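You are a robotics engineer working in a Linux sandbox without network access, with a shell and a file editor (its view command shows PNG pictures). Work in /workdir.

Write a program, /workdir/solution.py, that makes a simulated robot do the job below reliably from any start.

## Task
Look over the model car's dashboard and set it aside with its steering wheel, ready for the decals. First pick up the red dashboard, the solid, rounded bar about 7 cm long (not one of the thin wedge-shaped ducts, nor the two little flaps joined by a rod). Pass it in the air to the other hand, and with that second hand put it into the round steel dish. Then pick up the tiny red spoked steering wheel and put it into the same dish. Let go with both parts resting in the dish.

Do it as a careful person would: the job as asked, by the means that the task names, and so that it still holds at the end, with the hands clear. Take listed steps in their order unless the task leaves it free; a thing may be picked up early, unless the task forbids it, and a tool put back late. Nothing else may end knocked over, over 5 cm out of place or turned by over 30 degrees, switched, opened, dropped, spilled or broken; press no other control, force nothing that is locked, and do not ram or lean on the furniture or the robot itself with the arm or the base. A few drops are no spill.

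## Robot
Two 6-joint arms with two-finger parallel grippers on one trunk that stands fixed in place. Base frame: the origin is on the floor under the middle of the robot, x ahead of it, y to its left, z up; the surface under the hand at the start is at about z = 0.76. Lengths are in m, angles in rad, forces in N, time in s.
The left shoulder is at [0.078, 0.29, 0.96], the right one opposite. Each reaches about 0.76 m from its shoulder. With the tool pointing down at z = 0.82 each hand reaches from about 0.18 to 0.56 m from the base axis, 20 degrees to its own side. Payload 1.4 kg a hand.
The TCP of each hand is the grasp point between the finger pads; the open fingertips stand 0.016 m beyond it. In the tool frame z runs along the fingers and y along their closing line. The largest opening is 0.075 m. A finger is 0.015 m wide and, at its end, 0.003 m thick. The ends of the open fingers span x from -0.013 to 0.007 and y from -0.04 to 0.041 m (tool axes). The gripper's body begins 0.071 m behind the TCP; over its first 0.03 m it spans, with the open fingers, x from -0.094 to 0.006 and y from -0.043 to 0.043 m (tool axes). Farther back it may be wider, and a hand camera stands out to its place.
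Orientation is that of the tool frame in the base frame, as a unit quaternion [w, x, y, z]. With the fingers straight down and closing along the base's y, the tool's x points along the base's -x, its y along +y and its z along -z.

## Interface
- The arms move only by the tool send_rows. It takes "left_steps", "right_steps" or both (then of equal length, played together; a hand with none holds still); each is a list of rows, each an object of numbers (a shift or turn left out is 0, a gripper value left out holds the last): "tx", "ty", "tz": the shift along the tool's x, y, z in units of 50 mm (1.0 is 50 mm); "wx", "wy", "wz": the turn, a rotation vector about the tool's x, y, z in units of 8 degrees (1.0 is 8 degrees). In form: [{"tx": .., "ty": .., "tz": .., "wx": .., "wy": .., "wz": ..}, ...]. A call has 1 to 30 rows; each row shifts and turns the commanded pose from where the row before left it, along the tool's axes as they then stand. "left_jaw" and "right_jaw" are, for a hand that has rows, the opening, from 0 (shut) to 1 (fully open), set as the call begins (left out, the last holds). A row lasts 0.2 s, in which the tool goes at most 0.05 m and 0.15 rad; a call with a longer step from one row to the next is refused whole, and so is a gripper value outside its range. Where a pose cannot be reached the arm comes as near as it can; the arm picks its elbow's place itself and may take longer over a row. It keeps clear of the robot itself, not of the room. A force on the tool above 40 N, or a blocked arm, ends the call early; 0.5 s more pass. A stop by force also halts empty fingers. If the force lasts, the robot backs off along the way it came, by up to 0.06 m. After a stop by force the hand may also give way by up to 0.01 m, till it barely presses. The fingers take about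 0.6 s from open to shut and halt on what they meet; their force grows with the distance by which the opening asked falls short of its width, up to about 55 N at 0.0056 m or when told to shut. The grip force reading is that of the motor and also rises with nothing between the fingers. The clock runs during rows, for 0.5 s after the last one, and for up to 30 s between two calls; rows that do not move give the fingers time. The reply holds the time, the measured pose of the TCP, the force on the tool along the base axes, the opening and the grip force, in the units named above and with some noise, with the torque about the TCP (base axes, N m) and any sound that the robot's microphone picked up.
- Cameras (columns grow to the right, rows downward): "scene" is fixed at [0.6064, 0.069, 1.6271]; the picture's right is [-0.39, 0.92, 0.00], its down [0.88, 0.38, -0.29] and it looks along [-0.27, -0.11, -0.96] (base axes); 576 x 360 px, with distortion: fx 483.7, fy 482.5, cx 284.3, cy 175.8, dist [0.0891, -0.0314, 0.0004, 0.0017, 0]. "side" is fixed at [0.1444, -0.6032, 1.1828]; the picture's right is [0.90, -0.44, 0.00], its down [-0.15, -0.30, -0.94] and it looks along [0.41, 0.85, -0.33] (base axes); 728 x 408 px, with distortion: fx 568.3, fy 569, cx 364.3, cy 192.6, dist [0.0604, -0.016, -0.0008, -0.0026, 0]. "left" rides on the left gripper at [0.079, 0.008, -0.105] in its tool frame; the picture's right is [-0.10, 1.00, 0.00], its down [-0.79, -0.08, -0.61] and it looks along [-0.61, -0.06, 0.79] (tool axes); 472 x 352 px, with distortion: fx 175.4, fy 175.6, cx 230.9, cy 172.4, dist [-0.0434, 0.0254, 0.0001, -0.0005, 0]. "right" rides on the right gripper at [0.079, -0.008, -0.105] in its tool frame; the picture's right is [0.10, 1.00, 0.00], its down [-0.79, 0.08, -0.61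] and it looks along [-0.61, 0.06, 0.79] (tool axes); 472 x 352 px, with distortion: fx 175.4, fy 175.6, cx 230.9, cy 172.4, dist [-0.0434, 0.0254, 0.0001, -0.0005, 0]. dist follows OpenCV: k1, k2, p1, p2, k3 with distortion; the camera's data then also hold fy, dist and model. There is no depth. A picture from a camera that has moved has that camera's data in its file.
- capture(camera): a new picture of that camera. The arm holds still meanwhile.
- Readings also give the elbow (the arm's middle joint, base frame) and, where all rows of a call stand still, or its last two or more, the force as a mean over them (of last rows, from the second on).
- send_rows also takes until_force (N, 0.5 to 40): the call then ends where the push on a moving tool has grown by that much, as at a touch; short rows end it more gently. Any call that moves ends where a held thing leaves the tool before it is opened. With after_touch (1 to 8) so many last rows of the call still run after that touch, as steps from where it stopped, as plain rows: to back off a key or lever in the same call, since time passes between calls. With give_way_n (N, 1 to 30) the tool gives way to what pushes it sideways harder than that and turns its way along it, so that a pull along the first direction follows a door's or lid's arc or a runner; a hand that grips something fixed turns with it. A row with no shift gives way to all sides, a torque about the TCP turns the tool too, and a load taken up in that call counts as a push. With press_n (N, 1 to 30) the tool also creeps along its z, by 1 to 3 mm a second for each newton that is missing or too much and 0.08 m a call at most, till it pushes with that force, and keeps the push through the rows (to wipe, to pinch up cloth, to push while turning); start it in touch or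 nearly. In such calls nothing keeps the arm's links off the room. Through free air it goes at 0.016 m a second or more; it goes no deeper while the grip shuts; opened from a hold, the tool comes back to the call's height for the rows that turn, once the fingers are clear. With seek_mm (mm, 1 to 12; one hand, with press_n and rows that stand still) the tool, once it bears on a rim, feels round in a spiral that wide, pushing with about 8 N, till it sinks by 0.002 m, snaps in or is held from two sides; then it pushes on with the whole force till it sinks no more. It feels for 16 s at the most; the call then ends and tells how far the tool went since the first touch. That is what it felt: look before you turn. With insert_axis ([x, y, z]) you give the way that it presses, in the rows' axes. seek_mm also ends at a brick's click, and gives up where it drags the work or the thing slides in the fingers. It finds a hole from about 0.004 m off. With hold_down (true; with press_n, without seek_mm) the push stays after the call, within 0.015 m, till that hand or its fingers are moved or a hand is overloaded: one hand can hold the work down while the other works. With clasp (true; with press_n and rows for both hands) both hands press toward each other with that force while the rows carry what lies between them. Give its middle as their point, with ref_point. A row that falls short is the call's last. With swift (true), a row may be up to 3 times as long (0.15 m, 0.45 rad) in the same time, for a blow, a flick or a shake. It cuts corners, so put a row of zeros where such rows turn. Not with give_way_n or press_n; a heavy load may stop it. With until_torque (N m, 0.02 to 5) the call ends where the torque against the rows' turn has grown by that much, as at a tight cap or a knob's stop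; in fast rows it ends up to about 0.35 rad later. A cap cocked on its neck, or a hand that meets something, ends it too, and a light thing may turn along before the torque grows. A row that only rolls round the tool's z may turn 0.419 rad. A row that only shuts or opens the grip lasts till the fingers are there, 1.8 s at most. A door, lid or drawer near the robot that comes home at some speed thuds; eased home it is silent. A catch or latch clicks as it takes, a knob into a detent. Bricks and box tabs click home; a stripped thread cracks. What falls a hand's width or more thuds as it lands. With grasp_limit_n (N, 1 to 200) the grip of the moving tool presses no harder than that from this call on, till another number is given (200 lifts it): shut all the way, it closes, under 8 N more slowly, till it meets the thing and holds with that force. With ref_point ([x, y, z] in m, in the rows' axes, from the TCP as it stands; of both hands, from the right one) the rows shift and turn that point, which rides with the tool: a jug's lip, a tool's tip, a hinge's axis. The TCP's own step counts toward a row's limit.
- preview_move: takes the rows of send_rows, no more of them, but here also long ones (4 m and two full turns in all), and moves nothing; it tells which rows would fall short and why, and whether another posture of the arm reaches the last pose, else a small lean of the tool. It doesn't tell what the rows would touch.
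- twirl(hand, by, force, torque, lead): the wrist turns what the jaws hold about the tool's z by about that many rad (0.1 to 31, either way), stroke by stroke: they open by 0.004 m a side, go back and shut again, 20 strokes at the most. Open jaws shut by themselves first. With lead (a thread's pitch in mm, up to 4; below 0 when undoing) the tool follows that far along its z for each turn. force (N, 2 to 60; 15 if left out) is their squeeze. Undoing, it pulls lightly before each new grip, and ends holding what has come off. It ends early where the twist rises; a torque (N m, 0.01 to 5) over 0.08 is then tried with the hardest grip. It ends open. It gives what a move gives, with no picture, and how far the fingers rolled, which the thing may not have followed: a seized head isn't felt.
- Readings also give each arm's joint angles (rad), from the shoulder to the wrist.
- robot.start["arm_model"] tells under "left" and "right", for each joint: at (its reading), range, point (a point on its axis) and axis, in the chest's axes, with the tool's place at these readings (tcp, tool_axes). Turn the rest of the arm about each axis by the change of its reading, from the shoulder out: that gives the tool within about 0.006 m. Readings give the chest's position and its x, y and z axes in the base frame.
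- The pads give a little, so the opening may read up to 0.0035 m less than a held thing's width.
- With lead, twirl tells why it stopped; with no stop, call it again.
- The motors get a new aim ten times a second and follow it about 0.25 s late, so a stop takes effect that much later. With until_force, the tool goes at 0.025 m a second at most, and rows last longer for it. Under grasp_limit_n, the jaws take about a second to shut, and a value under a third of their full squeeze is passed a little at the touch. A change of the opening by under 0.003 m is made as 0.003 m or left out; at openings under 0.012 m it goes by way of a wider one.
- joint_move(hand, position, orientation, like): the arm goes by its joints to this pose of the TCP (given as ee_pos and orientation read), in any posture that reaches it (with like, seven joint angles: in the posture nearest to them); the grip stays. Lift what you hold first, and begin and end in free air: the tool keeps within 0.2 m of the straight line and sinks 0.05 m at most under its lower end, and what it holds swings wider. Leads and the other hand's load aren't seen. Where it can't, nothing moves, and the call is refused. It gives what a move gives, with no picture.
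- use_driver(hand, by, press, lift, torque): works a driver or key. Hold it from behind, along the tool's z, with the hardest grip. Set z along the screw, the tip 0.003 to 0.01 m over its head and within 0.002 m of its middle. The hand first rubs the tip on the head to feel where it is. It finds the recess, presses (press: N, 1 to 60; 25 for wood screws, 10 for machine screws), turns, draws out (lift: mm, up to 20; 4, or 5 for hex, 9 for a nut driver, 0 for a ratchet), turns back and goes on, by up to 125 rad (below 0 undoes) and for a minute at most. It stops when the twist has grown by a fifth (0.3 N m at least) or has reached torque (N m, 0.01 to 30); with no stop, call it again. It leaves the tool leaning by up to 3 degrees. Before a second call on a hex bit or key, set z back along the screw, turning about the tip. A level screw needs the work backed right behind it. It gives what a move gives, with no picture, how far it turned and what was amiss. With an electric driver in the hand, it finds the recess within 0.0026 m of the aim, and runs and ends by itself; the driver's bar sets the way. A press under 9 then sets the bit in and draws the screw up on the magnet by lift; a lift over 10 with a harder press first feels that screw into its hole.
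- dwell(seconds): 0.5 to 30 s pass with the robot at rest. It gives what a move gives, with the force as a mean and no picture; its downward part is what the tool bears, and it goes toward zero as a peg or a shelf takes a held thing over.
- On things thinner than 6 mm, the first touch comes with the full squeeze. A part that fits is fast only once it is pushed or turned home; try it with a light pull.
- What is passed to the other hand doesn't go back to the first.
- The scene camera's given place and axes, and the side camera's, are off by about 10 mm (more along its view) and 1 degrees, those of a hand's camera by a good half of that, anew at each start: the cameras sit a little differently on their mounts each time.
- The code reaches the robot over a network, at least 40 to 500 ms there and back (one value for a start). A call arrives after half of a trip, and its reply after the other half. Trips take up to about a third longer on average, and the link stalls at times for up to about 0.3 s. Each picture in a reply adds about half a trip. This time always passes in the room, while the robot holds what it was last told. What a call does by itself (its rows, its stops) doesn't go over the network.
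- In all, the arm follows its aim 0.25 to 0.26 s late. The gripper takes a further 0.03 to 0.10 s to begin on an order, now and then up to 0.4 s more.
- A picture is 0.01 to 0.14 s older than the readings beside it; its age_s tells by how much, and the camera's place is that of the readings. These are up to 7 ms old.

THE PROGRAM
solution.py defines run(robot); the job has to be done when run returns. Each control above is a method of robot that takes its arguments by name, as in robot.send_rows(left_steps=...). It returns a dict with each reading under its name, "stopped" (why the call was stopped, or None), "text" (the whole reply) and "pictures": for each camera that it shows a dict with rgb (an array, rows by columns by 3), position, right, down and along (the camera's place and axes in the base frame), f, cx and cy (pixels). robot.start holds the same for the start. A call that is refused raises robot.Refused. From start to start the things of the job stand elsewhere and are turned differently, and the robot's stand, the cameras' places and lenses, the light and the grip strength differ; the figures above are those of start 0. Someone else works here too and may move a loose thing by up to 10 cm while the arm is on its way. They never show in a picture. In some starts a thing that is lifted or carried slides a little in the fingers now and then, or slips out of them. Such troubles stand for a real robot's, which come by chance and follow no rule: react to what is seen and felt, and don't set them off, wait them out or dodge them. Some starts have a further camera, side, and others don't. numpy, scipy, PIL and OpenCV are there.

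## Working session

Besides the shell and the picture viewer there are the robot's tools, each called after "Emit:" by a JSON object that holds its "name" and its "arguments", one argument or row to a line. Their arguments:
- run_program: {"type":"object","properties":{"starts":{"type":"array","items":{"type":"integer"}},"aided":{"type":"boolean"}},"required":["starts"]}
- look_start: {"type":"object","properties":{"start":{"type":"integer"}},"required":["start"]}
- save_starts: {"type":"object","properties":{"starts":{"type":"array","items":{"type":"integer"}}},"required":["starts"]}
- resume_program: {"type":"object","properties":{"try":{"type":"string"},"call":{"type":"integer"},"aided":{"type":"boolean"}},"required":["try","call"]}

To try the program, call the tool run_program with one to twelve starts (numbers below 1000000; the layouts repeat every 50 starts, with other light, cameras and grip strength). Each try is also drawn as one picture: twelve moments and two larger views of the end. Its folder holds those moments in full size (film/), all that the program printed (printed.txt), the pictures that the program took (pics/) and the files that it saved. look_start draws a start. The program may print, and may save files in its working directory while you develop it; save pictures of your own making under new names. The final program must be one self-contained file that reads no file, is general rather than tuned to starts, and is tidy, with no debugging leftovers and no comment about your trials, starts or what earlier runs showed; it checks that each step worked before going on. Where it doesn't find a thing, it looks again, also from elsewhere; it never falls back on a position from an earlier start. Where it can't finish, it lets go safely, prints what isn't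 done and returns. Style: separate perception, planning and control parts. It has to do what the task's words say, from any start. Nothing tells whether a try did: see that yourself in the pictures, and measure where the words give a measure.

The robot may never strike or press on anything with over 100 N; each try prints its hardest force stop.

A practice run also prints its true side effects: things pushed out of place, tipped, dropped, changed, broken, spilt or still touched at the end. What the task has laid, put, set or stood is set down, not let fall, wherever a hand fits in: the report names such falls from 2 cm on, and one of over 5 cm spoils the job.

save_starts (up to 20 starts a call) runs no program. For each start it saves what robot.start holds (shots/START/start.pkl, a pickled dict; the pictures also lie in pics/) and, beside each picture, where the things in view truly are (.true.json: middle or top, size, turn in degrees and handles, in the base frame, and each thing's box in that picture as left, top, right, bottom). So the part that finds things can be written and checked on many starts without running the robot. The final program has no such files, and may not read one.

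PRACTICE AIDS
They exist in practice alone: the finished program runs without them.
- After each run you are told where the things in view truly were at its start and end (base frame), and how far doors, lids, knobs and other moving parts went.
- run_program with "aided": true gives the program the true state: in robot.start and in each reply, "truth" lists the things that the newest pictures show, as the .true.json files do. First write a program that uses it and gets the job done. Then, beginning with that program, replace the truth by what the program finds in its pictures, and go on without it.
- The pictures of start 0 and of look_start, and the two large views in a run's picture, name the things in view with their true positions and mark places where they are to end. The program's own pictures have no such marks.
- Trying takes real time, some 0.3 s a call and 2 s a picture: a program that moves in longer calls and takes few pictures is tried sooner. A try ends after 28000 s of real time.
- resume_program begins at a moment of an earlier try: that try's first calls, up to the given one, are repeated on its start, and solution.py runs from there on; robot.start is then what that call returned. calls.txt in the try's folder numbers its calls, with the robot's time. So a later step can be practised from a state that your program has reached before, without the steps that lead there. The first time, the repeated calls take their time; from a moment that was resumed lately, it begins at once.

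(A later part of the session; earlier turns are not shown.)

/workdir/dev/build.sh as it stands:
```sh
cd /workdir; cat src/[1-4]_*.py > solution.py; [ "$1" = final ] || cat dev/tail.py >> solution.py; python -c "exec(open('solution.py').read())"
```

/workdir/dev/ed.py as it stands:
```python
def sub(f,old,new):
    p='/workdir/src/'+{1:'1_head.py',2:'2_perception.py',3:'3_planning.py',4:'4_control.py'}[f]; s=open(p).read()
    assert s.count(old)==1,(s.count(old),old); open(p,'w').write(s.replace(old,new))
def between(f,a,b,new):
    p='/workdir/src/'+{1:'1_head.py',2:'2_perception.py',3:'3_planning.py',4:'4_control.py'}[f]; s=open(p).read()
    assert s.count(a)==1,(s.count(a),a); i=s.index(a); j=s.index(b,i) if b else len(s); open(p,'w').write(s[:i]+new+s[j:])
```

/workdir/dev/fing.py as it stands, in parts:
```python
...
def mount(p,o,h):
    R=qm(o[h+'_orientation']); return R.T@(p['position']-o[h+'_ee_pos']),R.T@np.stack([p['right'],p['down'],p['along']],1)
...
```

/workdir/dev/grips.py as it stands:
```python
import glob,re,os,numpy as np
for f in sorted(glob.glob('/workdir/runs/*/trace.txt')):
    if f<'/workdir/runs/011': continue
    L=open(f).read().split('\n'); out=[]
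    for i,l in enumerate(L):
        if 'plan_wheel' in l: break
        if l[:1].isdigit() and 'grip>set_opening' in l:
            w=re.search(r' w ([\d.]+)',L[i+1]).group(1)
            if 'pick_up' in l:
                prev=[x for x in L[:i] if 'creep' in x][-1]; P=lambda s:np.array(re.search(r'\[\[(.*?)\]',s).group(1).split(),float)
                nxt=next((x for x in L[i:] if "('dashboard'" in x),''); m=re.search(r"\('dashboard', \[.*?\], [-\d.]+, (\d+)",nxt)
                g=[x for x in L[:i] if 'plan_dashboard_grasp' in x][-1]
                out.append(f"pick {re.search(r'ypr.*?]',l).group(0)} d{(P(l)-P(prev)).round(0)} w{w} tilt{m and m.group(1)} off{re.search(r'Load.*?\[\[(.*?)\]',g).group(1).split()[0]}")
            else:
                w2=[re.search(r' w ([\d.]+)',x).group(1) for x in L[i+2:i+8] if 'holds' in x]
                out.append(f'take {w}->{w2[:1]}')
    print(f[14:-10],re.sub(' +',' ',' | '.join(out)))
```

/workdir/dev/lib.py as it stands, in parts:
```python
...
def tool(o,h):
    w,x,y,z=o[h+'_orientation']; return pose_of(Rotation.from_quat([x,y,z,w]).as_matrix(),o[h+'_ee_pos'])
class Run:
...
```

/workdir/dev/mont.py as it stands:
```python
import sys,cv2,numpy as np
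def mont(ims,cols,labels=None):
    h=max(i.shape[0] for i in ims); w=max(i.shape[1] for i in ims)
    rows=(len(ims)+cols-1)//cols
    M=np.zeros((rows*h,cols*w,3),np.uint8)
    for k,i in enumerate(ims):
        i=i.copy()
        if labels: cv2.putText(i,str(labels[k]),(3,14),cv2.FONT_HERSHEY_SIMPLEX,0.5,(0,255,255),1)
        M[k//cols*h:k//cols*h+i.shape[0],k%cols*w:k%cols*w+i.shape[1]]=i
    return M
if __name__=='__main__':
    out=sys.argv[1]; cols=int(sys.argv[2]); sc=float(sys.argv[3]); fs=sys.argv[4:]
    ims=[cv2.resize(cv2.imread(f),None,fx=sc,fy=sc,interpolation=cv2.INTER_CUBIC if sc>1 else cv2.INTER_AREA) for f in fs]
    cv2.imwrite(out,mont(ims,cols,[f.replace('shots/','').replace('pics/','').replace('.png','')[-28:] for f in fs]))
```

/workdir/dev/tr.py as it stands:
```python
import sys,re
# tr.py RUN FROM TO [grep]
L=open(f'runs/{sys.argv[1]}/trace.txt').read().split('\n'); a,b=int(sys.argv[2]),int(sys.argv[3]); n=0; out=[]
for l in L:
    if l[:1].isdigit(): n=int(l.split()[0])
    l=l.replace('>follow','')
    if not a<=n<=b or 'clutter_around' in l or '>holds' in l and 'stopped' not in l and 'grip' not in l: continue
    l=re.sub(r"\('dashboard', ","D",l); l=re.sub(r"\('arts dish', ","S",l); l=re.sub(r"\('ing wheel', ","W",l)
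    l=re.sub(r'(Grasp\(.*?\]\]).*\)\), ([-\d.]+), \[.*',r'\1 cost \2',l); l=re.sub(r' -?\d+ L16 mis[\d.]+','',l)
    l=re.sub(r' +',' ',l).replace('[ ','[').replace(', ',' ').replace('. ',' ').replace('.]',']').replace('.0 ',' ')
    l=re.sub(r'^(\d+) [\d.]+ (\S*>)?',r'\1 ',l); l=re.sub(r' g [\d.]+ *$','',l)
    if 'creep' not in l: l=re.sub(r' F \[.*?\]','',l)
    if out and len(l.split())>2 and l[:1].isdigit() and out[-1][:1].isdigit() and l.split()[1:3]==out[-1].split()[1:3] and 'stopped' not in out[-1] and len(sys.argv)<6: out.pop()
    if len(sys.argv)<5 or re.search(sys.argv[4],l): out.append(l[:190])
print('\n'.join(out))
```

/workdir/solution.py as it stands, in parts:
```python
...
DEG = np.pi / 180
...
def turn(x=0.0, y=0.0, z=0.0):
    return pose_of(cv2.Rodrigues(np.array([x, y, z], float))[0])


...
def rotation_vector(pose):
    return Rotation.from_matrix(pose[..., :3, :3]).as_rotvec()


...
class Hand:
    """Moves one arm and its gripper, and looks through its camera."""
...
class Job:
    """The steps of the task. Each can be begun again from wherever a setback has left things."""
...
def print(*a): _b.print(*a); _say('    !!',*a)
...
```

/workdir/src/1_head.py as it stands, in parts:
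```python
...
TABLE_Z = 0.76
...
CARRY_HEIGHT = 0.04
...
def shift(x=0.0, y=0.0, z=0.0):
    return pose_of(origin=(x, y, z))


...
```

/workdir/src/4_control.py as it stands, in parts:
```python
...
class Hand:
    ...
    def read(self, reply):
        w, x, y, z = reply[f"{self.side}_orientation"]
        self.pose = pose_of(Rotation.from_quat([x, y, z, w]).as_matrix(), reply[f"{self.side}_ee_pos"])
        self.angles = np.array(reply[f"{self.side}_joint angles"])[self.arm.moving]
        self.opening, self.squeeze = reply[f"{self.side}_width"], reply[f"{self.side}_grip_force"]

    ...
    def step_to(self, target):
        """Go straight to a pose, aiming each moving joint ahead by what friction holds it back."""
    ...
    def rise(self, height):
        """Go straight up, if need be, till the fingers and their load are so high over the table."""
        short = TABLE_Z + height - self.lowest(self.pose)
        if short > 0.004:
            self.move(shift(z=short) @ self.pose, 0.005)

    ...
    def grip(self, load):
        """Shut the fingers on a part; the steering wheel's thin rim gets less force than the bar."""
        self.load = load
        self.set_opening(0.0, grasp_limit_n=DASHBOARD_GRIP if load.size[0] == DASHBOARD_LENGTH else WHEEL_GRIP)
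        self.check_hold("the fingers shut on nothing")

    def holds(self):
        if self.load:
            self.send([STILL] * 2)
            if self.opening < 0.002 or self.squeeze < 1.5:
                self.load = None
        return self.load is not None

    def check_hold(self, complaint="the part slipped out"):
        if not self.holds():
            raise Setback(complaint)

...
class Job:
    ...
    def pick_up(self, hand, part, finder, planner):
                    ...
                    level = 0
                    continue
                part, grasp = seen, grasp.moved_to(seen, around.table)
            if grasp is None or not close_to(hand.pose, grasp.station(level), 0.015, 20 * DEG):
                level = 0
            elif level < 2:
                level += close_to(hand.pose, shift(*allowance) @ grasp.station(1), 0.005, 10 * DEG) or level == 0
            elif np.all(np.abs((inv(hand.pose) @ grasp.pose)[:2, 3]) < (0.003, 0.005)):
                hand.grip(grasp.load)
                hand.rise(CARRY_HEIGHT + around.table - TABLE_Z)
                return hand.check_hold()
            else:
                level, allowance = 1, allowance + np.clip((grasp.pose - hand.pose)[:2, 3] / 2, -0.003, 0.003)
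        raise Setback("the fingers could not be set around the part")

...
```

Emit:
{"name": "run_program", "arguments": {
  "starts": [173,64,66,58],
  "aided": true
}}

```text
start 173: the program ran to its end; ended at 1054 s after 593 calls; force stops 0; side effects: none; picture: runs/023_start173/film.png
truly, at the start (base frame, m): red dashboard middle [0.5, 0.157, 0.765], turned -162.0 degrees; steel parts dish middle [0.601, -0.007, 0.768], turned 85.0 degrees; red steering wheel middle [0.477, -0.014, 0.762], turned -154.0 degrees; red cabin tub middle [0.606, 0.152, 0.771], turned -70.0 degrees; tweezers leaf middle [0.551, -0.2, 0.763], turned to -0.0 degrees (shut 0.0, open 4.0); steel tweezers middle [0.556, -0.2, 0.764], turned -90.0 degrees; grey sanding stick middle [0.565, 0.5, 0.762], turned -86.0 degrees; red car seat middle [0.725, 0.301, 0.771], turned -150.0 degrees; small clear bag middle [0.73, 0.088, 0.763]; left-hand red intake duct middle [0.747, 0.265, 0.765], turned -52.0 degrees
truly, at the end (base frame, m): red dashboard middle [0.5, 0.157, 0.765], turned -162.0 degrees; steel parts dish middle [0.601, -0.007, 0.768], turned 85.0 degrees; red steering wheel middle [0.38, -0.255, 0.762], turned -70.0 degrees; tweezers leaf middle [0.551, -0.2, 0.763], turned to -0.0 degrees (shut 0.0, open 4.0); steel tweezers middle [0.556, -0.2, 0.764], turned -90.0 degrees; kit box lid middle [0.695, -0.382, 0.78], turned 0.0 degrees; grey sanding stick middle [0.565, 0.5, 0.762], turned -86.0 degrees; open kit box middle [0.485, -0.665, 0.784], turned 180.0 degrees; black chassis pan middle [0.767, -0.055, 0.77], turned -90.0 degrees; instruction sheet middle [0.804, -0.187, 0.76], its own corners [[0.676, -0.096, 0.76], [0.675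, -0.278, 0.76], [0.932, -0.279, 0.76], [0.933, -0.097, 0.76]], 100% lying open
truly, parts that move: tweezers leaf turns from 0 (shut) to 4 (open) degrees: -0 at the start, -0 to -0 on the way, -0 at the end
T 6 2 tilt 0  ypr[ 152.   16. -172.]] dz -1.8 0.6 w 3.2 ok
T 6 1 tilt 0  ypr[ 142.   15. -173.]] dz -1.2 -2.0 w 0.0 the fingers shut on nothing
T 6 3 tilt 0  ypr[ 108.  -11. -174.]] dz -1.3 -1.1 w 3.6 something held the arm back
T -6 2 tilt 0 .5] ypr[180.   0. 174.]] dz -2.0 -2.1 w 15.5 ok
T -6 1 tilt 0  ypr[-180.   -1.  173.]] dz -1.3 -0.9 w 15.5 ok
T -6 3 tilt 0  ypr[-180.    0.  174.]] dz -0.6 -1.9 w 15.5 ok
T 9 2 tilt 0  ypr[-180.    0. -170.]] dz -2.7 -1.1 w 3.2 ok
T 9 1 tilt 0  ypr[-180.    0. -171.]] dz -1.8 -1.8 w 15.5 ok
T -9 2 tilt 0  ypr[-180.    0.  171.]] dz -2.0 -1.2 w 3.6 ok
T -9 1 tilt 0  ypr[-180.   -0.  171.]] dz -1.4 0.5 w 3.2 ok
T 6 0 tilt 0  ypr[-180.   -0. -174.]] dz 0.0 -1.5 w 15.5 ok
T -6 0 tilt 0  ypr[-180.    0.  174.]] dz 0.0 -1.2 w 15.8 ok

start 64: the program ran to its end; ended at 934 s after 465 calls; force stops 0; side effects: kit lid is still touched; picture: runs/023_start64/film.png
truly, at the start (base frame, m): red dashboard middle [0.423, 0.021, 0.765], turned 47.0 degrees; steel parts dish middle [0.541, -0.1, 0.768], turned 148.0 degrees; red steering wheel middle [0.407, -0.187, 0.762], turned -23.0 degrees; tweezers leaf middle [0.501, -0.3, 0.763], turned to -0.0 degrees (shut 0.0, open 4.0); steel tweezers middle [0.506, -0.3, 0.764], turned -90.0 degrees; grey sanding stick middle [0.515, 0.4, 0.762], turned -86.0 degrees; kit box lid middle [0.645, -0.482, 0.78], turned 0.0 degrees; turntable button middle [0.261, 0.79, 0.776], slid to -0.0 (shut 0.0, open 0.002); turntable platter middle [0.37, 0.79, 0.789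], turned to 0.0 degrees (shut 0.0, open 360.0); display turntable middle [0.359, 0.79, 0.773], turned -90.0 degrees; black chassis pan middle [0.717, -0.155, 0.77], turned -90.0 degrees; red cabin tub middle [0.556, 0.052, 0.771], turned -70.0 degrees
truly, at the end (base frame, m): red dashboard middle [0.423, 0.021, 0.765], turned 47.0 degrees; steel parts dish middle [0.541, -0.1, 0.768], turned 148.0 degrees; red steering wheel middle [0.474, -0.442, 0.762], turned 121.0 degrees; tweezers leaf middle [0.501, -0.3, 0.763], turned to -0.0 degrees (shut 0.0, open 4.0); steel tweezers middle [0.506, -0.3, 0.764], turned -90.0 degrees; kit box lid middle [0.645, -0.482, 0.78], turned 0.0 degrees; clear window piece middle [0.488, -0.739, 0.767], turned -170.0 degrees; open kit box middle [0.435, -0.765, 0.784], turned 180.0 degrees; grey sanding stick middle [0.515, 0.4, 0.762], turned -86.0 degrees; instruction sheet middle [0.754, -0.287, 0.76], its own corners [[0.626, -0.196, 0.76], [0.625, -0.378, 0.76], [0.882, -0.379, 0.76], [0.883, -0.197, 0.76]], 100% lying open; rear model tyre middle [0.463, -0.787, 0.767], turned -90.0 degrees; red body shell middle [0.395, -0.811, 0.782], turned -92.0 degrees; black chassis pan middle [0.717, -0.155, 0.77], turned -90.0 degrees; gooseneck lamp button middle [0.857, -0.478, 0.785], slid to -0.0 (shut 0.0, open 0.003); model engine middle [0.768, -0.157, 0.774], turned -90.0 degrees; steel paint stirrer middle [0.582, 0.578, 0.761], turned 0.0 degrees
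truly, parts that move: tweezers leaf turns from 0 (shut) to 4 (open) degrees: -0 at the start, -0 to -0 on the way, -0 at the end; turntable button slides from 0 (shut) to 2 (open) mm: -0 at the start, -0 to -0 on the way, -0 at the end; turntable platter turns from 0 (shut) to 360 (open) degrees: 0 at the start, 0 to 0 on the way, 0 at the end; gooseneck lamp button slides from 0 (shut) to 3 (open) mm: -0 at the start, -0 to -0 on the way, -0 at the end
T 6 2 tilt 0  ypr[-180.   -0. -173.]] dz -1.4 -1.3 w 15.2 stopped in row 5 (right hand): the held thing left the tool;
T 6 1 tilt 0  ypr[-180.   -0. -174.]] dz -0.6 -0.8 w 15.8 ok
T 6 3 tilt 0  ypr[-180.   -0. -174.]] dz -0.3 -1.4 w 15.6 ok
T -6 2 tilt 0  ypr[-180.    0.  173.]] dz -1.7 -1.9 w 15.6 ok
T -6 1 tilt 0 .9] ypr[170.  -0. 174.]] dz -0.6 -0.7 w 15.6 ok
T -6 3 tilt 0 . ] ypr[170.  -0. 174.]] dz -0.6 -1.7 w 15.6 ok
T 9 2 tilt 0  ypr[ 170.    0. -171.]] dz -1.9 -2.3 w 15.6 stopped in row 5 (right hand): the held thing left the tool;
T 9 1 tilt 0  ypr[-180.   -0. -171.]] dz -0.8 -0.1 w 3.6 ok
T -9 2 tilt 0 .3] ypr[180.   0. 169.]] dz -2.1 -1.1 w 3.6 ok
T -9 1 tilt 0  ypr[-180.   -0.  169.]] dz -1.2 3.7 w 2.2 the part slipped out
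T 6 0 tilt 0  dz 0.0 0.0 w -1000.0 something held the arm back
T -6 0 tilt 0  dz 0.0 0.0 w -1000.0 something held the arm back

start 66: the program ran to its end; ended at 892 s after 438 calls; force stops 0; side effects: none; picture: runs/023_start66/film.png
truly, at the start (base frame, m): red dashboard middle [0.455, 0.162, 0.765], turned 107.0 degrees; steel parts dish middle [0.537, -0.106, 0.768], turned -3.0 degrees; red steering wheel middle [0.359, -0.173, 0.762], turned -35.0 degrees; tweezers leaf middle [0.501, -0.25, 0.763], turned to -0.0 degrees (shut 0.0, open 4.0); steel tweezers middle [0.506, -0.25, 0.764], turned -90.0 degrees; red cabin tub middle [0.556, 0.102, 0.771], turned -70.0 degrees; kit box lid middle [0.645, -0.432, 0.78], turned 0.0 degrees; black chassis pan middle [0.717, -0.105, 0.77], turned -90.0 degrees; grey sanding stick middle [0.515, 0.45, 0.762], turned -86.0 degrees; red car seat middle [0.675, 0.251, 0.771], turned -150.0 degrees; small clear bag middle [0.68, 0.038, 0.763]
truly, at the end (base frame, m): red dashboard middle [0.455, 0.162, 0.765], turned 107.0 degrees; steel parts dish middle [0.537, -0.106, 0.768], turned -3.0 degrees; red steering wheel middle [0.35, -0.323, 0.762], turned -62.0 degrees; tweezers leaf middle [0.501, -0.25, 0.763], turned to -0.0 degrees (shut 0.0, open 4.0); steel tweezers middle [0.506, -0.25, 0.764], turned -90.0 degrees; kit box lid middle [0.645, -0.432, 0.78], turned 0.0 degrees; grey sanding stick middle [0.515, 0.45, 0.762], turned -86.0 degrees; open kit box middle [0.435, -0.715, 0.784], turned 180.0 degrees; instruction sheet middle [0.754, -0.237, 0.76], its own corners [[0.626, -0.146, 0.76], [0.625, -0.328, 0.76], [0.882, -0.329, 0.76], [0.883, -0.147, 0.76]], 100%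 lying open; black chassis pan middle [0.717, -0.105, 0.77], turned -90.0 degrees; red body shell middle [0.395, -0.761, 0.782], turned -92.0 degrees; steel paint stirrer middle [0.582, 0.628, 0.761], turned 0.0 degrees
truly, parts that move: tweezers leaf turns from 0 (shut) to 4 (open) degrees: -0 at the start, -0 to -0 on the way, -0 at the end
T 6 2 tilt 0  ypr[ 180.   -0. -174.]] dz -1.1 -1.6 w 15.5 ok
T 6 1 tilt 0  ypr[-180.    0. -174.]] dz -0.8 -0.7 w 15.5 ok
T 6 3 tilt 0  ypr[-180.   -0. -174.]] dz -0.1 -1.4 w 15.8 ok
T -6 2 tilt 0  ypr[-180.    0.  174.]] dz -1.4 -1.5 w 15.5 ok
T -6 1 tilt 0  ypr[-180.   -1.  174.]] dz -1.0 -1.2 w 15.5 ok
T -6 3 tilt 0  ypr[-180.   -0.  173.]] dz -0.5 -1.9 w 15.5 ok
T 9 2 tilt 0  ypr[-180.   -1. -171.]] dz -1.9 -2.3 w 15.5 stopped in row 10 (right hand): the held thing left the tool
T 9 1 tilt 0  ypr[-180.   -0. -171.]] dz -1.2 2.8 w 0.0 the fingers shut on nothing
T -9 2 tilt 0  ypr[-180.   -0.  171.]] dz -1.8 -2.2 w 15.5 ok
T -9 1 tilt 0  ypr[-180.   -1.  171.]] dz -1.5 3.2 w 3.6 ok
T 6 0 tilt 0  ypr[-180.   -1. -174.]] dz 0.0 0.2 w 0.7 the fingers shut on nothing
T -6 0 tilt 180  ypr[-180.   -0.  172.]] dz 0.0 0.3 w 4.3 ok

start 58: the program ran to its end; ended at 1044 s after 546 calls; force stops 0; side effects: steering wheel is still touched; picture: runs/023_start58/film.png
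truly, at the start (base frame, m): red dashboard middle [0.431, 0.148, 0.765], turned 44.0 degrees; steel parts dish middle [0.59, -0.088, 0.768], turned 118.0 degrees; red steering wheel middle [0.492, -0.059, 0.762], turned -35.0 degrees; grey sanding stick middle [0.565, 0.45, 0.762], turned -86.0 degrees; steel tweezers middle [0.556, -0.25, 0.764], turned -90.0 degrees; tweezers leaf middle [0.551, -0.25, 0.763], turned to -0.0 degrees (shut 0.0, open 4.0); turntable button middle [0.311, 0.84, 0.776], slid to -0.0 (shut 0.0, open 0.002)
truly, at the end (base frame, m): red dashboard middle [0.431, 0.148, 0.765], turned 44.0 degrees; steel parts dish middle [0.59, -0.088, 0.768], turned 118.0 degrees; red steering wheel middle [0.405, -0.245, 0.768], turned -160.0 degrees; tweezers leaf middle [0.551, -0.25, 0.763], turned to -0.0 degrees (shut 0.0, open 4.0); steel tweezers middle [0.556, -0.25, 0.764], turned -90.0 degrees; kit box lid middle [0.695, -0.432, 0.78], turned 0.0 degrees; grey sanding stick middle [0.565, 0.45, 0.762], turned -86.0 degrees; black chassis pan middle [0.767, -0.105, 0.77], turned -90.0 degrees; instruction sheet middle [0.804, -0.237, 0.76], its own corners [[0.676, -0.146, 0.76], [0.675, -0.328, 0.76], [0.932, -0.329, 0.76], [0.933, -0.147, 0.76]], 100% lying open; red cabin tub middle [0.606, 0.102, 0.771], turned -70.0 degrees; small clear bag middle [0.73, 0.038, 0.763]; model engine middle [0.818, -0.107, 0.774], turned -90.0 degrees
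truly, parts that move: tweezers leaf turns from 0 (shut) to 4 (open) degrees: -0 at the start, -0 to -0 on the way, -0 at the end; turntable button slides from 0 (shut) to 2 (open) mm: -0 at the start, -0 to -0 on the way, -0 at the end
T 6 2 tilt 0  ypr[ 109.   -6. -174.]] dz -1.6 -1.8 w 15.7 ok
T 6 1 tilt 0  ypr[ 110.   -0. -175.]] dz -1.0 -0.2 w 15.4 ok
T 6 3 tilt 0  ypr[ 110.   -0. -175.]] dz -0.7 -1.9 w 15.4 ok
T -6 2 tilt 0 .4] ypr[110.  -0. 173.]] dz -1.7 -2.2 w 15.4 stopped in row 22 (right hand): the held thing left the tool
T -6 1 tilt 180 .1] ypr[180.   0. 172.]] dz -0.6 0.8 w 3.5 ok
T -6 3 tilt 0 .2] ypr[180.  -0. 172.]] dz -1.1 -2.3 w 16.4 ok
T 9 2 tilt 0  ypr[ 180.    1. -174.]] dz -1.4 -1.4 w 16.1 stopped in row 3 (right hand): the held thing left the tool;
T 9 1 tilt 0  ypr[ 179.   -1. -172.]] dz -1.3 1.1 w 3.5 ok
T -9 2 tilt 0 .5] ypr[139.  -0. 171.]] dz -1.5 -1.7 w 15.4 ok
T -9 1 tilt 0 .4] ypr[140.   0. 171.]] dz -1.6 0.6 w 6.6 stopped in row 1 (right hand): the held thing left the tool;
T 6 0 tilt 0  ypr[ 180.    0. -174.]] dz 0.0 -1.3 w 15.4 ok
T -6 0 tilt 0  ypr[-180.   -0.  172.]] dz 0.0 7.3 w 1.0 the fingers shut on nothing
```

```bash
cd /workdir && cat > /tmp/e.py <<'E'
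exec(open('/workdir/dev/ed.py').read())
sub(4,'''                hand.grip(grasp.load)
                hand.rise(CARRY_HEIGHT + around.table - TABLE_Z)
                return hand.check_hold()
''','''                return hand.lift(grasp.load, around.table)
''')
sub(4,'''    def holds(self):
''','''    def lift(self, load, table):
        """Grip a part on the table and raise it. A light push keeps leaning fingertips down as they close."""
        self.step_to(shift(z=-0.006) @ self.pose)
        self.grip(load)
        self.rise(CARRY_HEIGHT + table - TABLE_Z)
        self.check_hold()

    def holds(self):
''')
E
python /tmp/e.py; sh dev/build.sh
```

```text
(no output)
```

Emit:
{"name": "run_program", "arguments": {
  "starts": [52,101,173,223,152,151],
  "aided": true
}}

```text
start 52: the program ran to its end; ended at 414 s after 197 calls; force stops 0; side effects: none; picture: runs/024_start52/film.png
truly, at the start (base frame, m): red dashboard middle [0.552, -0.003, 0.765], turned -57.0 degrees; steel parts dish middle [0.625, -0.131, 0.768], turned -137.0 degrees; red steering wheel middle [0.573, -0.226, 0.762], turned -145.0 degrees; tweezers leaf middle [0.602, -0.3, 0.763], turned to -0.0 degrees (shut 0.0, open 4.0); steel tweezers middle [0.606, -0.3, 0.764], turned -90.0 degrees; red cabin tub middle [0.656, 0.053, 0.771], turned -70.0 degrees
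truly, at the end (base frame, m): red dashboard middle [0.615, -0.135, 0.773], turned -72.0 degrees; steel parts dish middle [0.619, -0.134, 0.768], turned -134.0 degrees; red steering wheel middle [0.601, -0.146, 0.766], turned -80.0 degrees; grey sanding stick middle [0.615, 0.4, 0.762], turned -86.0 degrees; tweezers leaf middle [0.602, -0.3, 0.763], turned to -0.0 degrees (shut 0.0, open 4.0); steel tweezers middle [0.606, -0.3, 0.764], turned -90.0 degrees
truly, parts that move: tweezers leaf turns from 0 (shut) to 4 (open) degrees: -0 at the start, -0 to -0 on the way, -0 at the end
Both parts lie in the dish.

start 101: the program ran to its end; ended at 382 s after 191 calls; force stops 0; side effects: none; picture: runs/024_start101/film.png
truly, at the start (base frame, m): red dashboard middle [0.505, 0.044, 0.765], turned -57.0 degrees; steel parts dish middle [0.593, -0.028, 0.768], turned 94.0 degrees; red steering wheel middle [0.536, -0.117, 0.762], turned -136.0 degrees; red cabin tub middle [0.606, 0.102, 0.771], turned -70.0 degrees; steel tweezers middle [0.556, -0.25, 0.764], turned -90.0 degrees; tweezers leaf middle [0.551, -0.25, 0.763], turned to -0.0 degrees (shut 0.0, open 4.0)
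truly, at the end (base frame, m): red dashboard middle [0.588, -0.029, 0.773], turned -60.0 degrees; steel parts dish middle [0.59, -0.028, 0.768], turned 95.0 degrees; red steering wheel middle [0.573, -0.034, 0.766], turned -143.0 degrees; tweezers leaf middle [0.551, -0.25, 0.763], turned to -0.0 degrees (shut 0.0, open 4.0); steel tweezers middle [0.556, -0.25, 0.764], turned -90.0 degrees; open kit box middle [0.485, -0.715, 0.784], turned 180.0 degrees; red body shell middle [0.445, -0.761, 0.782], turned -92.0 degrees; clear window piece middle [0.538, -0.689, 0.767], turned -170.0 degrees; rear silver model wheel middle [0.513, -0.737, 0.767], turned -90.0 degrees; rear model tyre middle [0.513, -0.737, 0.767], turned -90.0 degrees
truly, parts that move: tweezers leaf turns from 0 (shut) to 4 (open) degrees: -0 at the start, -0 to -0 on the way, -0 at the end
Both parts lie in the dish.

start 173: the program ran to its end; ended at 330 s after 168 calls; force stops 0; side effects: none; picture: runs/024_start173/film.png
truly, at the start (base frame, m): red dashboard middle [0.5, 0.157, 0.765], turned -162.0 degrees; steel parts dish middle [0.601, -0.007, 0.768], turned 85.0 degrees; red steering wheel middle [0.477, -0.014, 0.762], turned -154.0 degrees; red cabin tub middle [0.606, 0.152, 0.771], turned -70.0 degrees; tweezers leaf middle [0.551, -0.2, 0.763], turned to -0.0 degrees (shut 0.0, open 4.0); steel tweezers middle [0.556, -0.2, 0.764], turned -90.0 degrees; grey sanding stick middle [0.565, 0.5, 0.762], turned -86.0 degrees; red car seat middle [0.725, 0.301, 0.771], turned -150.0 degrees; small clear bag middle [0.73, 0.088, 0.763]; left-hand red intake duct middle [0.747, 0.265, 0.765], turned -52.0 degrees
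truly, at the end (base frame, m): red dashboard middle [0.601, -0.002, 0.773], turned 104.0 degrees; steel parts dish middle [0.597, -0.004, 0.768], turned 85.0 degrees; red steering wheel middle [0.581, -0.012, 0.766], turned 24.0 degrees; grey sanding stick middle [0.565, 0.5, 0.762], turned -86.0 degrees; open kit box middle [0.485, -0.665, 0.784], turned 180.0 degrees; red body shell middle [0.445, -0.711, 0.782], turned -92.0 degrees; tweezers leaf middle [0.551, -0.2, 0.763], turned to -0.0 degrees (shut 0.0, open 4.0); steel tweezers middle [0.556, -0.2, 0.764], turned -90.0 degrees
truly, parts that move: tweezers leaf turns from 0 (shut) to 4 (open) degrees: -0 at the start, -0 to -0 on the way, -0 at the end
Both parts lie in the dish.

start 223: the program ran to its end; ended at 317 s after 170 calls; force stops 0; side effects: none; picture: runs/024_start223/film.png
truly, at the start (base frame, m): red dashboard middle [0.5, 0.157, 0.765], turned -162.0 degrees; steel parts dish middle [0.601, -0.007, 0.768], turned 85.0 degrees; red steering wheel middle [0.477, -0.014, 0.762], turned -154.0 degrees; tweezers leaf middle [0.551, -0.2, 0.763], turned to -0.0 degrees (shut 0.0, open 4.0); steel tweezers middle [0.556, -0.2, 0.764], turned -90.0 degrees; grey sanding stick middle [0.565, 0.5, 0.762], turned -86.0 degrees; turntable button middle [0.311, 0.89, 0.776], slid to -0.0 (shut 0.0, open 0.002)
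truly, at the end (base frame, m): red dashboard middle [0.606, -0.009, 0.771], turned 123.0 degrees; steel parts dish middle [0.607, -0.009, 0.768], turned 87.0 degrees; red steering wheel middle [0.594, -0.023, 0.766], turned 178.0 degrees; grey sanding stick middle [0.565, 0.5, 0.762], turned -86.0 degrees; open kit box middle [0.485, -0.665, 0.784], turned 180.0 degrees; red body shell middle [0.445, -0.711, 0.782], turned -92.0 degrees; clear window piece middle [0.538, -0.639, 0.767], turned -170.0 degrees; tweezers leaf middle [0.551, -0.2, 0.763], turned to -0.0 degrees (shut 0.0, open 4.0); steel tweezers middle [0.556, -0.2, 0.764], turned -90.0 degrees; rear silver model wheel middle [0.513, -0.687, 0.767], turned -90.0 degrees; rear model tyre middle [0.513, -0.687, 0.767], turned -90.0 degrees; front silver model wheel middle [0.555, -0.67, 0.765], turned -90.0 degrees
truly, parts that move: tweezers leaf turns from 0 (shut) to 4 (open) degrees: -0 at the start, -0 to -0 on the way, -0 at the end; turntable button slides from 0 (shut) to 2 (open) mm: -0 at the start, -0 to -0 on the way, -0 at the end
Both parts lie in the dish.

start 152: the program ran to its end; ended at 355 s after 189 calls; force stops 0; side effects: none; picture: runs/024_start152/film.png
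truly, at the start (base frame, m): red dashboard middle [0.552, -0.003, 0.765], turned -57.0 degrees; steel parts dish middle [0.625, -0.131, 0.768], turned -137.0 degrees; red steering wheel middle [0.573, -0.226, 0.762], turned -145.0 degrees; tweezers leaf middle [0.601, -0.3, 0.763], turned to -0.0 degrees (shut 0.0, open 4.0); steel tweezers middle [0.606, -0.3, 0.764], turned -90.0 degrees; grey sanding stick middle [0.615, 0.4, 0.762], turned -86.0 degrees; turntable button middle [0.361, 0.79, 0.776], slid to -0.0 (shut 0.0, open 0.002); turntable platter middle [0.47, 0.79, 0.789], turned to 0.0 degrees (shut 0.0, open 360.0)
truly, at the end (base frame, m): red dashboard middle [0.634, -0.132, 0.77], turned -79.0 degrees; steel parts dish middle [0.625, -0.133, 0.768], turned -135.0 degrees; red steering wheel middle [0.614, -0.131, 0.766], turned 79.0 degrees; grey sanding stick middle [0.615, 0.4, 0.762], turned -86.0 degrees; tweezers leaf middle [0.601, -0.3, 0.763], turned to -0.0 degrees (shut 0.0, open 4.0); steel tweezers middle [0.606, -0.3, 0.764], turned -90.0 degrees
truly, parts that move: tweezers leaf turns from 0 (shut) to 4 (open) degrees: -0 at the start, -0 to -0 on the way, -0 at the end; turntable button slides from 0 (shut) to 2 (open) mm: -0 at the start, -0 to -0 on the way, -0 at the end; turntable platter turns from 0 (shut) to 360 (open) degrees: 0 at the start, 0 to 0 on the way, 0 at the end
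Both parts lie in the dish.

start 151: the program ran to its end; ended at 404 s after 199 calls; force stops 0; side effects: none; picture: runs/024_start151/film.png
truly, at the start (base frame, m): red dashboard middle [0.505, 0.044, 0.765], turned -57.0 degrees; steel parts dish middle [0.593, -0.028, 0.768], turned 94.0 degrees; red steering wheel middle [0.536, -0.117, 0.762], turned -136.0 degrees; tweezers leaf middle [0.551, -0.25, 0.763], turned to -0.0 degrees (shut 0.0, open 4.0); steel tweezers middle [0.556, -0.25, 0.764], turned -90.0 degrees; red cabin tub middle [0.606, 0.102, 0.771], turned -70.0 degrees
truly, at the end (base frame, m): red dashboard middle [0.592, -0.027, 0.77], turned -51.0 degrees; steel parts dish middle [0.588, -0.03, 0.768], turned 96.0 degrees; red steering wheel middle [0.572, -0.034, 0.766], turned 173.0 degrees; grey sanding stick middle [0.565, 0.45, 0.762], turned -86.0 degrees; tweezers leaf middle [0.551, -0.25, 0.763], turned to -0.0 degrees (shut 0.0, open 4.0); steel tweezers middle [0.556, -0.25, 0.764], turned -90.0 degrees; open kit box middle [0.485, -0.715, 0.784], turned 180.0 degrees; red body shell middle [0.445, -0.761, 0.782], turned -92.0 degrees; clear window piece middle [0.538, -0.689, 0.767], turned -170.0 degrees; rear silver model wheel middle [0.513, -0.737, 0.767], turned -90.0 degrees; rear model tyre middle [0.513, -0.737, 0.767], turned -90.0 degrees
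truly, parts that move: tweezers leaf turns from 0 (shut) to 4 (open) degrees: -0 at the start, -0 to -0 on the way, -0 at the end
Setback: the part is not where it was seen.
Both parts lie in the dish.
```

```bash
cd /workdir; python dev/grips.py | grep ^024; for s in 52 101; do python dev/tr.py 024_start$s 10 70 "left \[D|creep|set_op" | cut -c1-110 | head -24; echo; done; n=$(grep -B4 "not where it" runs/024_start151/trace.txt | grep -o "^[0-9]*" | tail -1); python dev/tr.py 024_start151 $((n-12)) $((n+16)) | cut -c1-200; python dev/health.py runs/024*
```

```text
024_start101 pick ypr[123. 21. 179.] d[ 4. -1. -1.] w12.6 tilt37 off8.2 | take 9.1->['9.1']
024_start151 pick ypr[123. 22. 179.] d[ 4. -0. -1.] w13.0 tilt37 off8.2 | take 9.0->['9.0']
024_start152 pick ypr[ 126. 30. -179.] d[ 2. -2. -1.] w12.9 tilt44 off7.8 | take 9.0->['8.6']
024_start173 pick ypr[-162. 5. 179.] d[-1. 3. -1.] w12.6 tilt41 off1. | take 5.8->['5.8']
024_start223 pick ypr[-161. 5. 180.] d[ 1. 1. -1.] w12.9 tilt40 off1. | take 6.0->['6.0']
024_start52 pick ypr[123. 30. 176.] d[ 1. -2. -1.] w12.9 tilt48 off7.8 | take 9.4->['9.4']
12 set_opening l 1 [[547.4 -5.3 839 ] ypr[123 30 175]] w 74.9
13 left [D[552 -3 765] -57 0) S[625 -131 768] -137 0) W[573 -226 762] -145 0)]
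15 set_opening l 1 [[545.4 2.6 798.4] ypr[123 30 175]] w 35.1
16 left [D[552 -3 765] -57 0) S[625 -131 768] -137 0) W[573 -226 762] -145 0)]
18 set_opening l 1 [[549.1 8.9 797.3] ypr[124 30 176]] w 35.1
19 left [D[552 -3 765] -57 0) S[625 -131 768] -137 0) W[573 -226 762] -145 0)]
31 creep l 6 [[551.7 8.2 776.4] ypr[124 30 176]] F [-2.7 1.5 1.1] w 35.1
32 left [D[552 -3 765] -57 0) S[625 -131 768] -137 0) W[573 -226 762] -145 0)]
34 set_opening l 1 [[552.6 6.2 775.4] ypr[123 30 176]] w 12.9
41 set_opening r 1 [[248.5 -421.6 951.5] ypr[180 0 -179]] w 33.9
50 left [D[408 -6 817] -52 47) S[625 -131 768] -137 0) W[573 -226 762] -145 0)]
63 creep r 5 [[402 1.9 800.5] ypr[-50 -13 -139]] F [-0.9 -0.7 1.8] w 33.9
65 left [D[409 -6 818] -52 47) S[625 -131 768] -137 0) W[573 -226 762] -145 0)]

13 set_opening l 1 [[526.3 8.8 836.7] ypr[126 25 -180]] w 75
14 left [D[505 44 765] -57 0) S[593 -28 768] 94 0) W[536 -117 762] -136 0)]
17 set_opening l 1 [[515.5 28.6 839.2] ypr[124 20 180]] w 75
18 left [D[505 44 765] -57 0) S[593 -28 768] 94 0) W[536 -117 762] -136 0)]
22 set_opening l 1 [[515.9 33.1 795.1] ypr[124 20 180]] w 36
23 left [D[505 44 765] -57 0) S[593 -28 768] 94 0) W[536 -117 762] -136 0)]
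33 creep l 6 [[515.3 30 783.2] ypr[123 21 179]] F [-3.8 2.2 1.6] w 36
34 left [D[505 44 765] -57 0) S[593 -28 768] 94 0) W[536 -117 762] -136 0)]
38 set_opening l 1 [[502.2 37.2 802.8] ypr[124 20 -180]] w 36
39 left [D[505 44 765] -57 0) S[593 -28 768] 94 0) W[536 -117 762] -136 0)]
53 creep l 6 [[506.9 35.6 783 ] ypr[124 20 -180]] F [-6.4 3.5 -0.4] w 36
54 left [D[505 44 765] -57 0) S[593 -28 768] 94 0) W[536 -117 762] -136 0)]
56 set_opening l 1 [[511.4 34.5 782.2] ypr[123 21 179]] w 12.6
63 set_opening r 1 [[248.8 -420.5 949 ] ypr[-180 -0 180]] w 34.1
68 left [D[412 46 825] -47 37) S[593 -28 768] 94 0) W[536 -117 762] -136 0)]

124 travel r 7 [[537.9 -122.1 836.7] ypr[-160 15 -180]] w 75
125 set_opening r 1 [[537.9 -122.1 836.7] ypr[-160 15 -180]] w 75
126 right [D[598 -23 771] -49 131) S[593 -28 768] 95 0) W[536 -117 762] -136 0)]
 find_wheels (Part([527 -121] 90 L15 mis338.9 up[3 -0.2]))
 plan_wheel_grasp Grasp([[526.8 -121.4 777.6] ypr[-160 15 178]] cost 2.4623
127 travel r 11 [[524.9 -120.7 796.3] ypr[-160 14 179]] w 75
128 set_opening r 1 [[524.1 -120.7 793.6] ypr[-160 14 179]] w 38.2
129 right [D[598 -23 771] -49 131) S[593 -28 768] 95 0) W[475 -193 762] -137 0)]
 find_wheels (Part([469 -192.5] -90 L15 mis338.9 up[2.8 2 ]))
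133 travel r 6 [[527.5 -120.6 841.7] ypr[-160 15 178]] w 38.2
134 set_opening r 1 [[527.4 -120.4 841.8] ypr[-160 15 178]] w 75
135 right [D[598 -23 771] -49 131) S[593 -28 768] 95 0) W[475 -193 762] -137 0)]
 find_wheels ()
 !! Setback: the part is not where it was seen.
137 travel r 6 [[577.9 -65.8 840.7] ypr[104 -14 165]] w 75
138 set_opening r 1 [[577.9 -65.8 840.8] ypr[104 -14 165]] w 75
139 right [D[598 -23 771] -49 131) S[593 -28 768] 95 0) W[475 -193 762] -137 0)]
 locate_dish Dish([0.5932 -0.0275 0.773 ])
 survey_dish Contents(arr(3296 2) True False)
 find_wheels ()
 wheels_beside ()
141 travel r 30 [[561.9 -34.8 842.3] ypr[-53 -9 -160]] w 75
142 set_opening r 1 [[561.9 -34.8 842.3] ypr[-53 -9 -160]] w 75
143 right [D[598 -23 771] -49 131) S[593 -28 768] 95 0) W[475 -193 762] -137 0)]
 find_dishes (Dish([0.5912 -0.0385 0.773 ]))
 locate_dish Dish([0.5945 -0.0403 0.7711])
 survey_dish Contents(arr(3223 2) True False)
 find_wheels ()
 wheels_beside ()
145 travel r 13 [[249.4 -419 949.5] ypr[180 0 -180]] w 75
146 scene [D[598 -23 771] -49 131) S[593 -28 768] 95 0) W[475 -193 762] -137 0)]
 find_wheels (Part([473 -200] -80 L15 mis234.2 up[2.7 2.2]))
 plan_wheel_grasp None
 wheel_cost inf
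 plan_wheel_grasp Grasp([[473 -199.7 776.6] ypr[180 0 -179]] cost 0.3173
 plan_release ([[589.7 -43 773.2] ypr[-60 0 -155]] 0.0587)
 wheel_cost 0.3760
 plan_wheel_grasp Grasp([[473 -199.7 776.6] ypr[180 0 -179]] cost 0.3408
148 travel r 5 [[472.7 -198.2 836 ] ypr[-180 0 -179]] w 75
149 set_opening r 1 [[472.7 -198.1 836 ] ypr[-180 0 -179]] w 75
150 right [D[598 -23 771] -49 131) S[593 -28 768] 95 0) W[475 -193 762] -137 0)]
 find_wheels (Part([468.5 -194.5] 90 L15 mis338.9 up[2.2 1.1]))
 plan_wheel_grasp Grasp([[468.5 -194.2 776.6] ypr[180 0 -179]] cost 0.1766
151 travel r 9 [[468.6 -194 796.5] ypr[180 0 -179]] w 75
024_start101 cal [0.97 0.92] ho [0.7  0.85 0.81 0.87] ++ drop 3@1 9@19 grips l12.6 r9.1 r16.6 F8 M0.2 
024_start151 cal [0.98 0.8 ] ho [0.7  0.82 0.86 0.9 ] ++ drop 6@2 5@16 grips l13.0 r9.0 r16.8 F9 M0.2 
024_start152 cal [0.92 0.87] ho [0.62 0.77 0.69 0.79] ++ drop 5@1 4@12 grips l13.3 r9.0 r16.4 F10 M0.2 
024_start173 cal [0.92 0.87] ho [0.83 0.87 0.87] ++ drop 7@5 6@16 grips l12.6 r5.8 l15.5 F11 M0.2 
024_start223 cal [0.91 0.96] ho [0.86 0.86 0.86] ++ drop 9@6 10@19 grips l12.9 r6.0 r15.6 F8 M0.2 
024_start52 cal [0.94 0.91] ho [0.62 0.84 0.79 0.75 0.72] ++ drop 5@1 6@22 grips l12.9 r9.4 r16.8 F8 M0.1 
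```

```bash
cd /workdir && sed -n 24,30p runs/022_start101/calls.txt | cut -c1-120; sed -n 18,23p runs/022_start52/calls.txt | cut -c1-120; cat > dev/shim.py <<'E'
# usage: python dev/shim.py RUN CALL  -> appends a resume shim to solution.py
exec(open('/workdir/dev/lib.py').read())
run,call=sys.argv[1],int(sys.argv[2]); R=Run('runs/'+run); s=R.L[0][2]
aim={h:tool(s,h) for h in('left','right')}; last={}
for n,k,o in R.L[:call+1]:
    last.update({a:b for a,b in o.items() if a not in('pictures','truth','text')})
    for h in aim:
        for r in k.get(h+'_steps',[]):
            aim[h]=aim[h]@shift(*np.array([r['tx'],r['ty'],r['tz']])*.05)@turn(*np.array([r['wx'],r['wy'],r['wz']])*8*DEG)
        if k.get(h+'_steps') and o['stopped']: aim[h]=tool(o,h)
pics={c:{a:np.asarray(b).tolist() for a,b in p.items() if a!='rgb'} for c,p in s['pictures'].items()}
open('/workdir/solution.py','a').write(f'''
_S={last!r}; _S['pictures']={pics!r}
for _p in _S['pictures'].values(): _p['rgb']=np.ones((20,20,3),np.uint8)
_AIM={ {h:a.tolist() for h,a in aim.items()}!r}; _M={ {h:a.tolist() for h,a in R.mount.items()}!r}
_ji=Job.__init__
def _j(self,robot):
    robot.start=_S; _ji(self,robot)
    for h in self.hands: h.aim=np.array(_AIM[h.side]); h.mount=np.array(_M[h.side])
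    {sys.argv[3] if len(sys.argv)>3 else ''}
Job.__init__=_j
''')
E
sh dev/build.sh; python dev/shim.py 022_start101 26; python -c "exec(open('solution.py').read())"
```

```text
24 53.7 s send_rows
25 55.6 s send_rows
26 56.7 s send_rows
27 56.9 s capture
28 60.6 s send_rows
29 62.5 s send_rows
30 63.4 s send_rows
18 46.6 s send_rows
19 48.6 s send_rows
20 49.8 s send_rows
21 50.1 s capture
22 54.0 s send_rows
23 56.1 s send_rows
```

Emit:
{"name": "resume_program", "arguments": {
  "try": "022_start101",
  "call": 26,
  "aided": true
}}

```text
start 101: the program ran to its end; ended at 574 s after 175 calls; force stops 2, the hardest at 87 N; side effects: tub was pushed out of place; parts dish was pushed out of place; dashboard was dragged, not carried; picture: runs/025_start101/film.png
truly, at the start (base frame, m): red dashboard middle [0.505, 0.044, 0.765], turned -57.0 degrees; steel parts dish middle [0.593, -0.028, 0.768], turned 94.0 degrees; red steering wheel middle [0.536, -0.117, 0.762], turned -136.0 degrees; red cabin tub middle [0.606, 0.102, 0.771], turned -70.0 degrees; steel tweezers middle [0.556, -0.25, 0.764], turned -90.0 degrees; tweezers leaf middle [0.551, -0.25, 0.763], turned to -0.0 degrees (shut 0.0, open 4.0)
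truly, at the end (base frame, m): red dashboard middle [0.541, 0.098, 0.765], turned -68.0 degrees; steel parts dish middle [0.616, -0.052, 0.768], turned 130.0 degrees; red steering wheel middle [0.532, -0.115, 0.762], turned -136.0 degrees; grey sanding stick middle [0.565, 0.45, 0.762], turned -86.0 degrees; tweezers leaf middle [0.551, -0.25, 0.763], turned to -0.0 degrees (shut 0.0, open 4.0); steel tweezers middle [0.556, -0.25, 0.764], turned -90.0 degrees; open kit box middle [0.485, -0.715, 0.784], turned 180.0 degrees; red body shell middle [0.445, -0.761, 0.782], turned -92.0 degrees; clear window piece middle [0.538, -0.689, 0.767], turned -170.0 degrees
truly, parts that move: tweezers leaf turns from 0 (shut) to 4 (open) degrees: -0 at the start, -0 to -0 on the way, -0 at the end
Setback: the part is not where it was seen.
Setback: the part is out of reach.
Setback: something held the arm back.
Setback: stopped in row 5 (left hand): the force on the tool passed its limit at 60 N (the readings are from after the stop); the commanded pose is now the measured one.
Setback: something held the arm back.
Setback: the dashboard was not found.
Setback: the part is not where it was seen.
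Setback: the dashboard was not found.
Setback: the part is not where it was seen.
Setback: stopped in row 5 (left hand): the force on the tool passed its limit at 87 N (the readings are from after the stop); the commanded pose is now the measured one.
Setback: something held the arm back.
Setback: something held the arm back.
Setback: something held the arm back.
Not done: passing the dashboard to the other hand; putting the dashboard into the dish; putting the steering wheel into the dish.
```

```bash
cd /workdir && python dev/tr.py 025_start101 0 14 | cut -c1-170; cat > /tmp/k.py <<'E'
exec(open('/workdir/solution.py').read())
class R: start=_S
print('mount as the shim gives it',Hand(R,'left').stated_mount[:3,3],'(should be 0.079 0.008 -0.105)')
E
python /tmp/k.py
```

```text
2 travel l 9 [[248.5 419.1 951.4] ypr[180 0 180]] w 75
3 scene [D[541 98 765] -68 0) S[593 -28 768] 94 0) W[536 -117 762] -136 0)]
 find_dishes (Dish([0.613 -0.06 0.777]))
4 scene [D[541 98 765] -68 0) S[593 -28 768] 94 0) W[536 -117 762] -136 0)]
 find_dashboards (Part([559.6 66 ] -67 L67 mis0.5 up[-0 -0]))
 plan_dashboard_grasp Grasp([[561.5 65.1 776.9] ypr[113 30 180]] cost 3.4279
 plan_release ([[596.4 -40.8 784.4] ypr[-56 9 -155]] 6.7983)
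 relay_cost 10.2262
 plan_dashboard_grasp Grasp([[557.2 61.4 782.7] ypr[-69 33 -156]] cost 15.1434
 plan_release ([[591.1 -72.8 785.4] ypr[40 11 139]] 8.1381)
 relay_cost 23.2815
 plan_dashboard_grasp Grasp([[561.5 65.1 776.9] ypr[113 30 180]] cost 3.4279
6 travel l 9 [[561.2 66 837.8] ypr[114 30 180]] w 75
7 set_opening l 1 [[561.2 66 837.8] ypr[114 30 180]] w 75
8 left [D[541 98 765] -68 0) S[593 -28 768] 94 0) W[536 -117 762] -136 0)]
 find_dashboards ()
 !! Setback: the part is not where it was seen.
10 rise l 21 [[602.7 -173 833.7] ypr[39 32 125]] w 75
12 travel l 21 [[249.5 419 949.5] ypr[180 0 -180]] w 75
13 scene [D[541 98 765] -68 0) S[613 -49 768] 122 0) W[536 -117 762] -136 0)]
 find_dashboards (Part([559.8 66 ] -67 L67 mis0.7 up[-0 -0]) Part([762.1 186 ] -43 L59 mis6.4 up[-0 -0]))
 plan_dashboard_grasp None
 relay_cost inf
 plan_dashboard_grasp None
 relay_cost inf
 plan_dashboard_grasp None
 !! Setback: the part is out of reach.
14 scene [D[541 98 765] -68 0) S[613 -49 768] 122 0) W[536 -117 762] -136 0)]
 find_dashboards (Part([559.7 65.9] -67 L67 mis0.7 up[-0 -0]))
mount as the shim gives it [ 0.1194 -0.1915 -0.2948] (should be 0.079 0.008 -0.105)
```

```bash
cd /workdir && python - <<'E'
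s=open('dev/shim.py').read()
s=s.replace("_S={last!r}; ","_LAST={last!r}; _S={ {a:b for a,b in s.items() if a not in('pictures','truth','text')}!r}; ")
s=s.replace("h.aim=np.array(_AIM[h.side]);","h.read(_LAST); h.aim=np.array(_AIM[h.side]);")
open('dev/shim.py','w').write(s)
E
sh dev/build.sh; python dev/shim.py 022_start101 26; cat > /tmp/k.py <<'E'
exec(open('/workdir/solution.py').read())
class R: start=None
for h in Job(R).hands: print(h.stated_mount[:3,3],h.mount[:3,3],(h.aim-h.pose)[:3,3],np.degrees(norm(rotation_vector(inv(h.aim)@h.pose))))
E
python /tmp/k.py
```

```text
[ 0.0796  0.0076 -0.1046] [ 0.0725  0.0075 -0.1053] [ 0.0005 -0.0001  0.0077] 0.9171049470779767
[ 0.0784 -0.0068 -0.1046] [ 0.0751 -0.0087 -0.1038] [ 0.001  -0.0005 -0.0005] 0.5314041768176543
```

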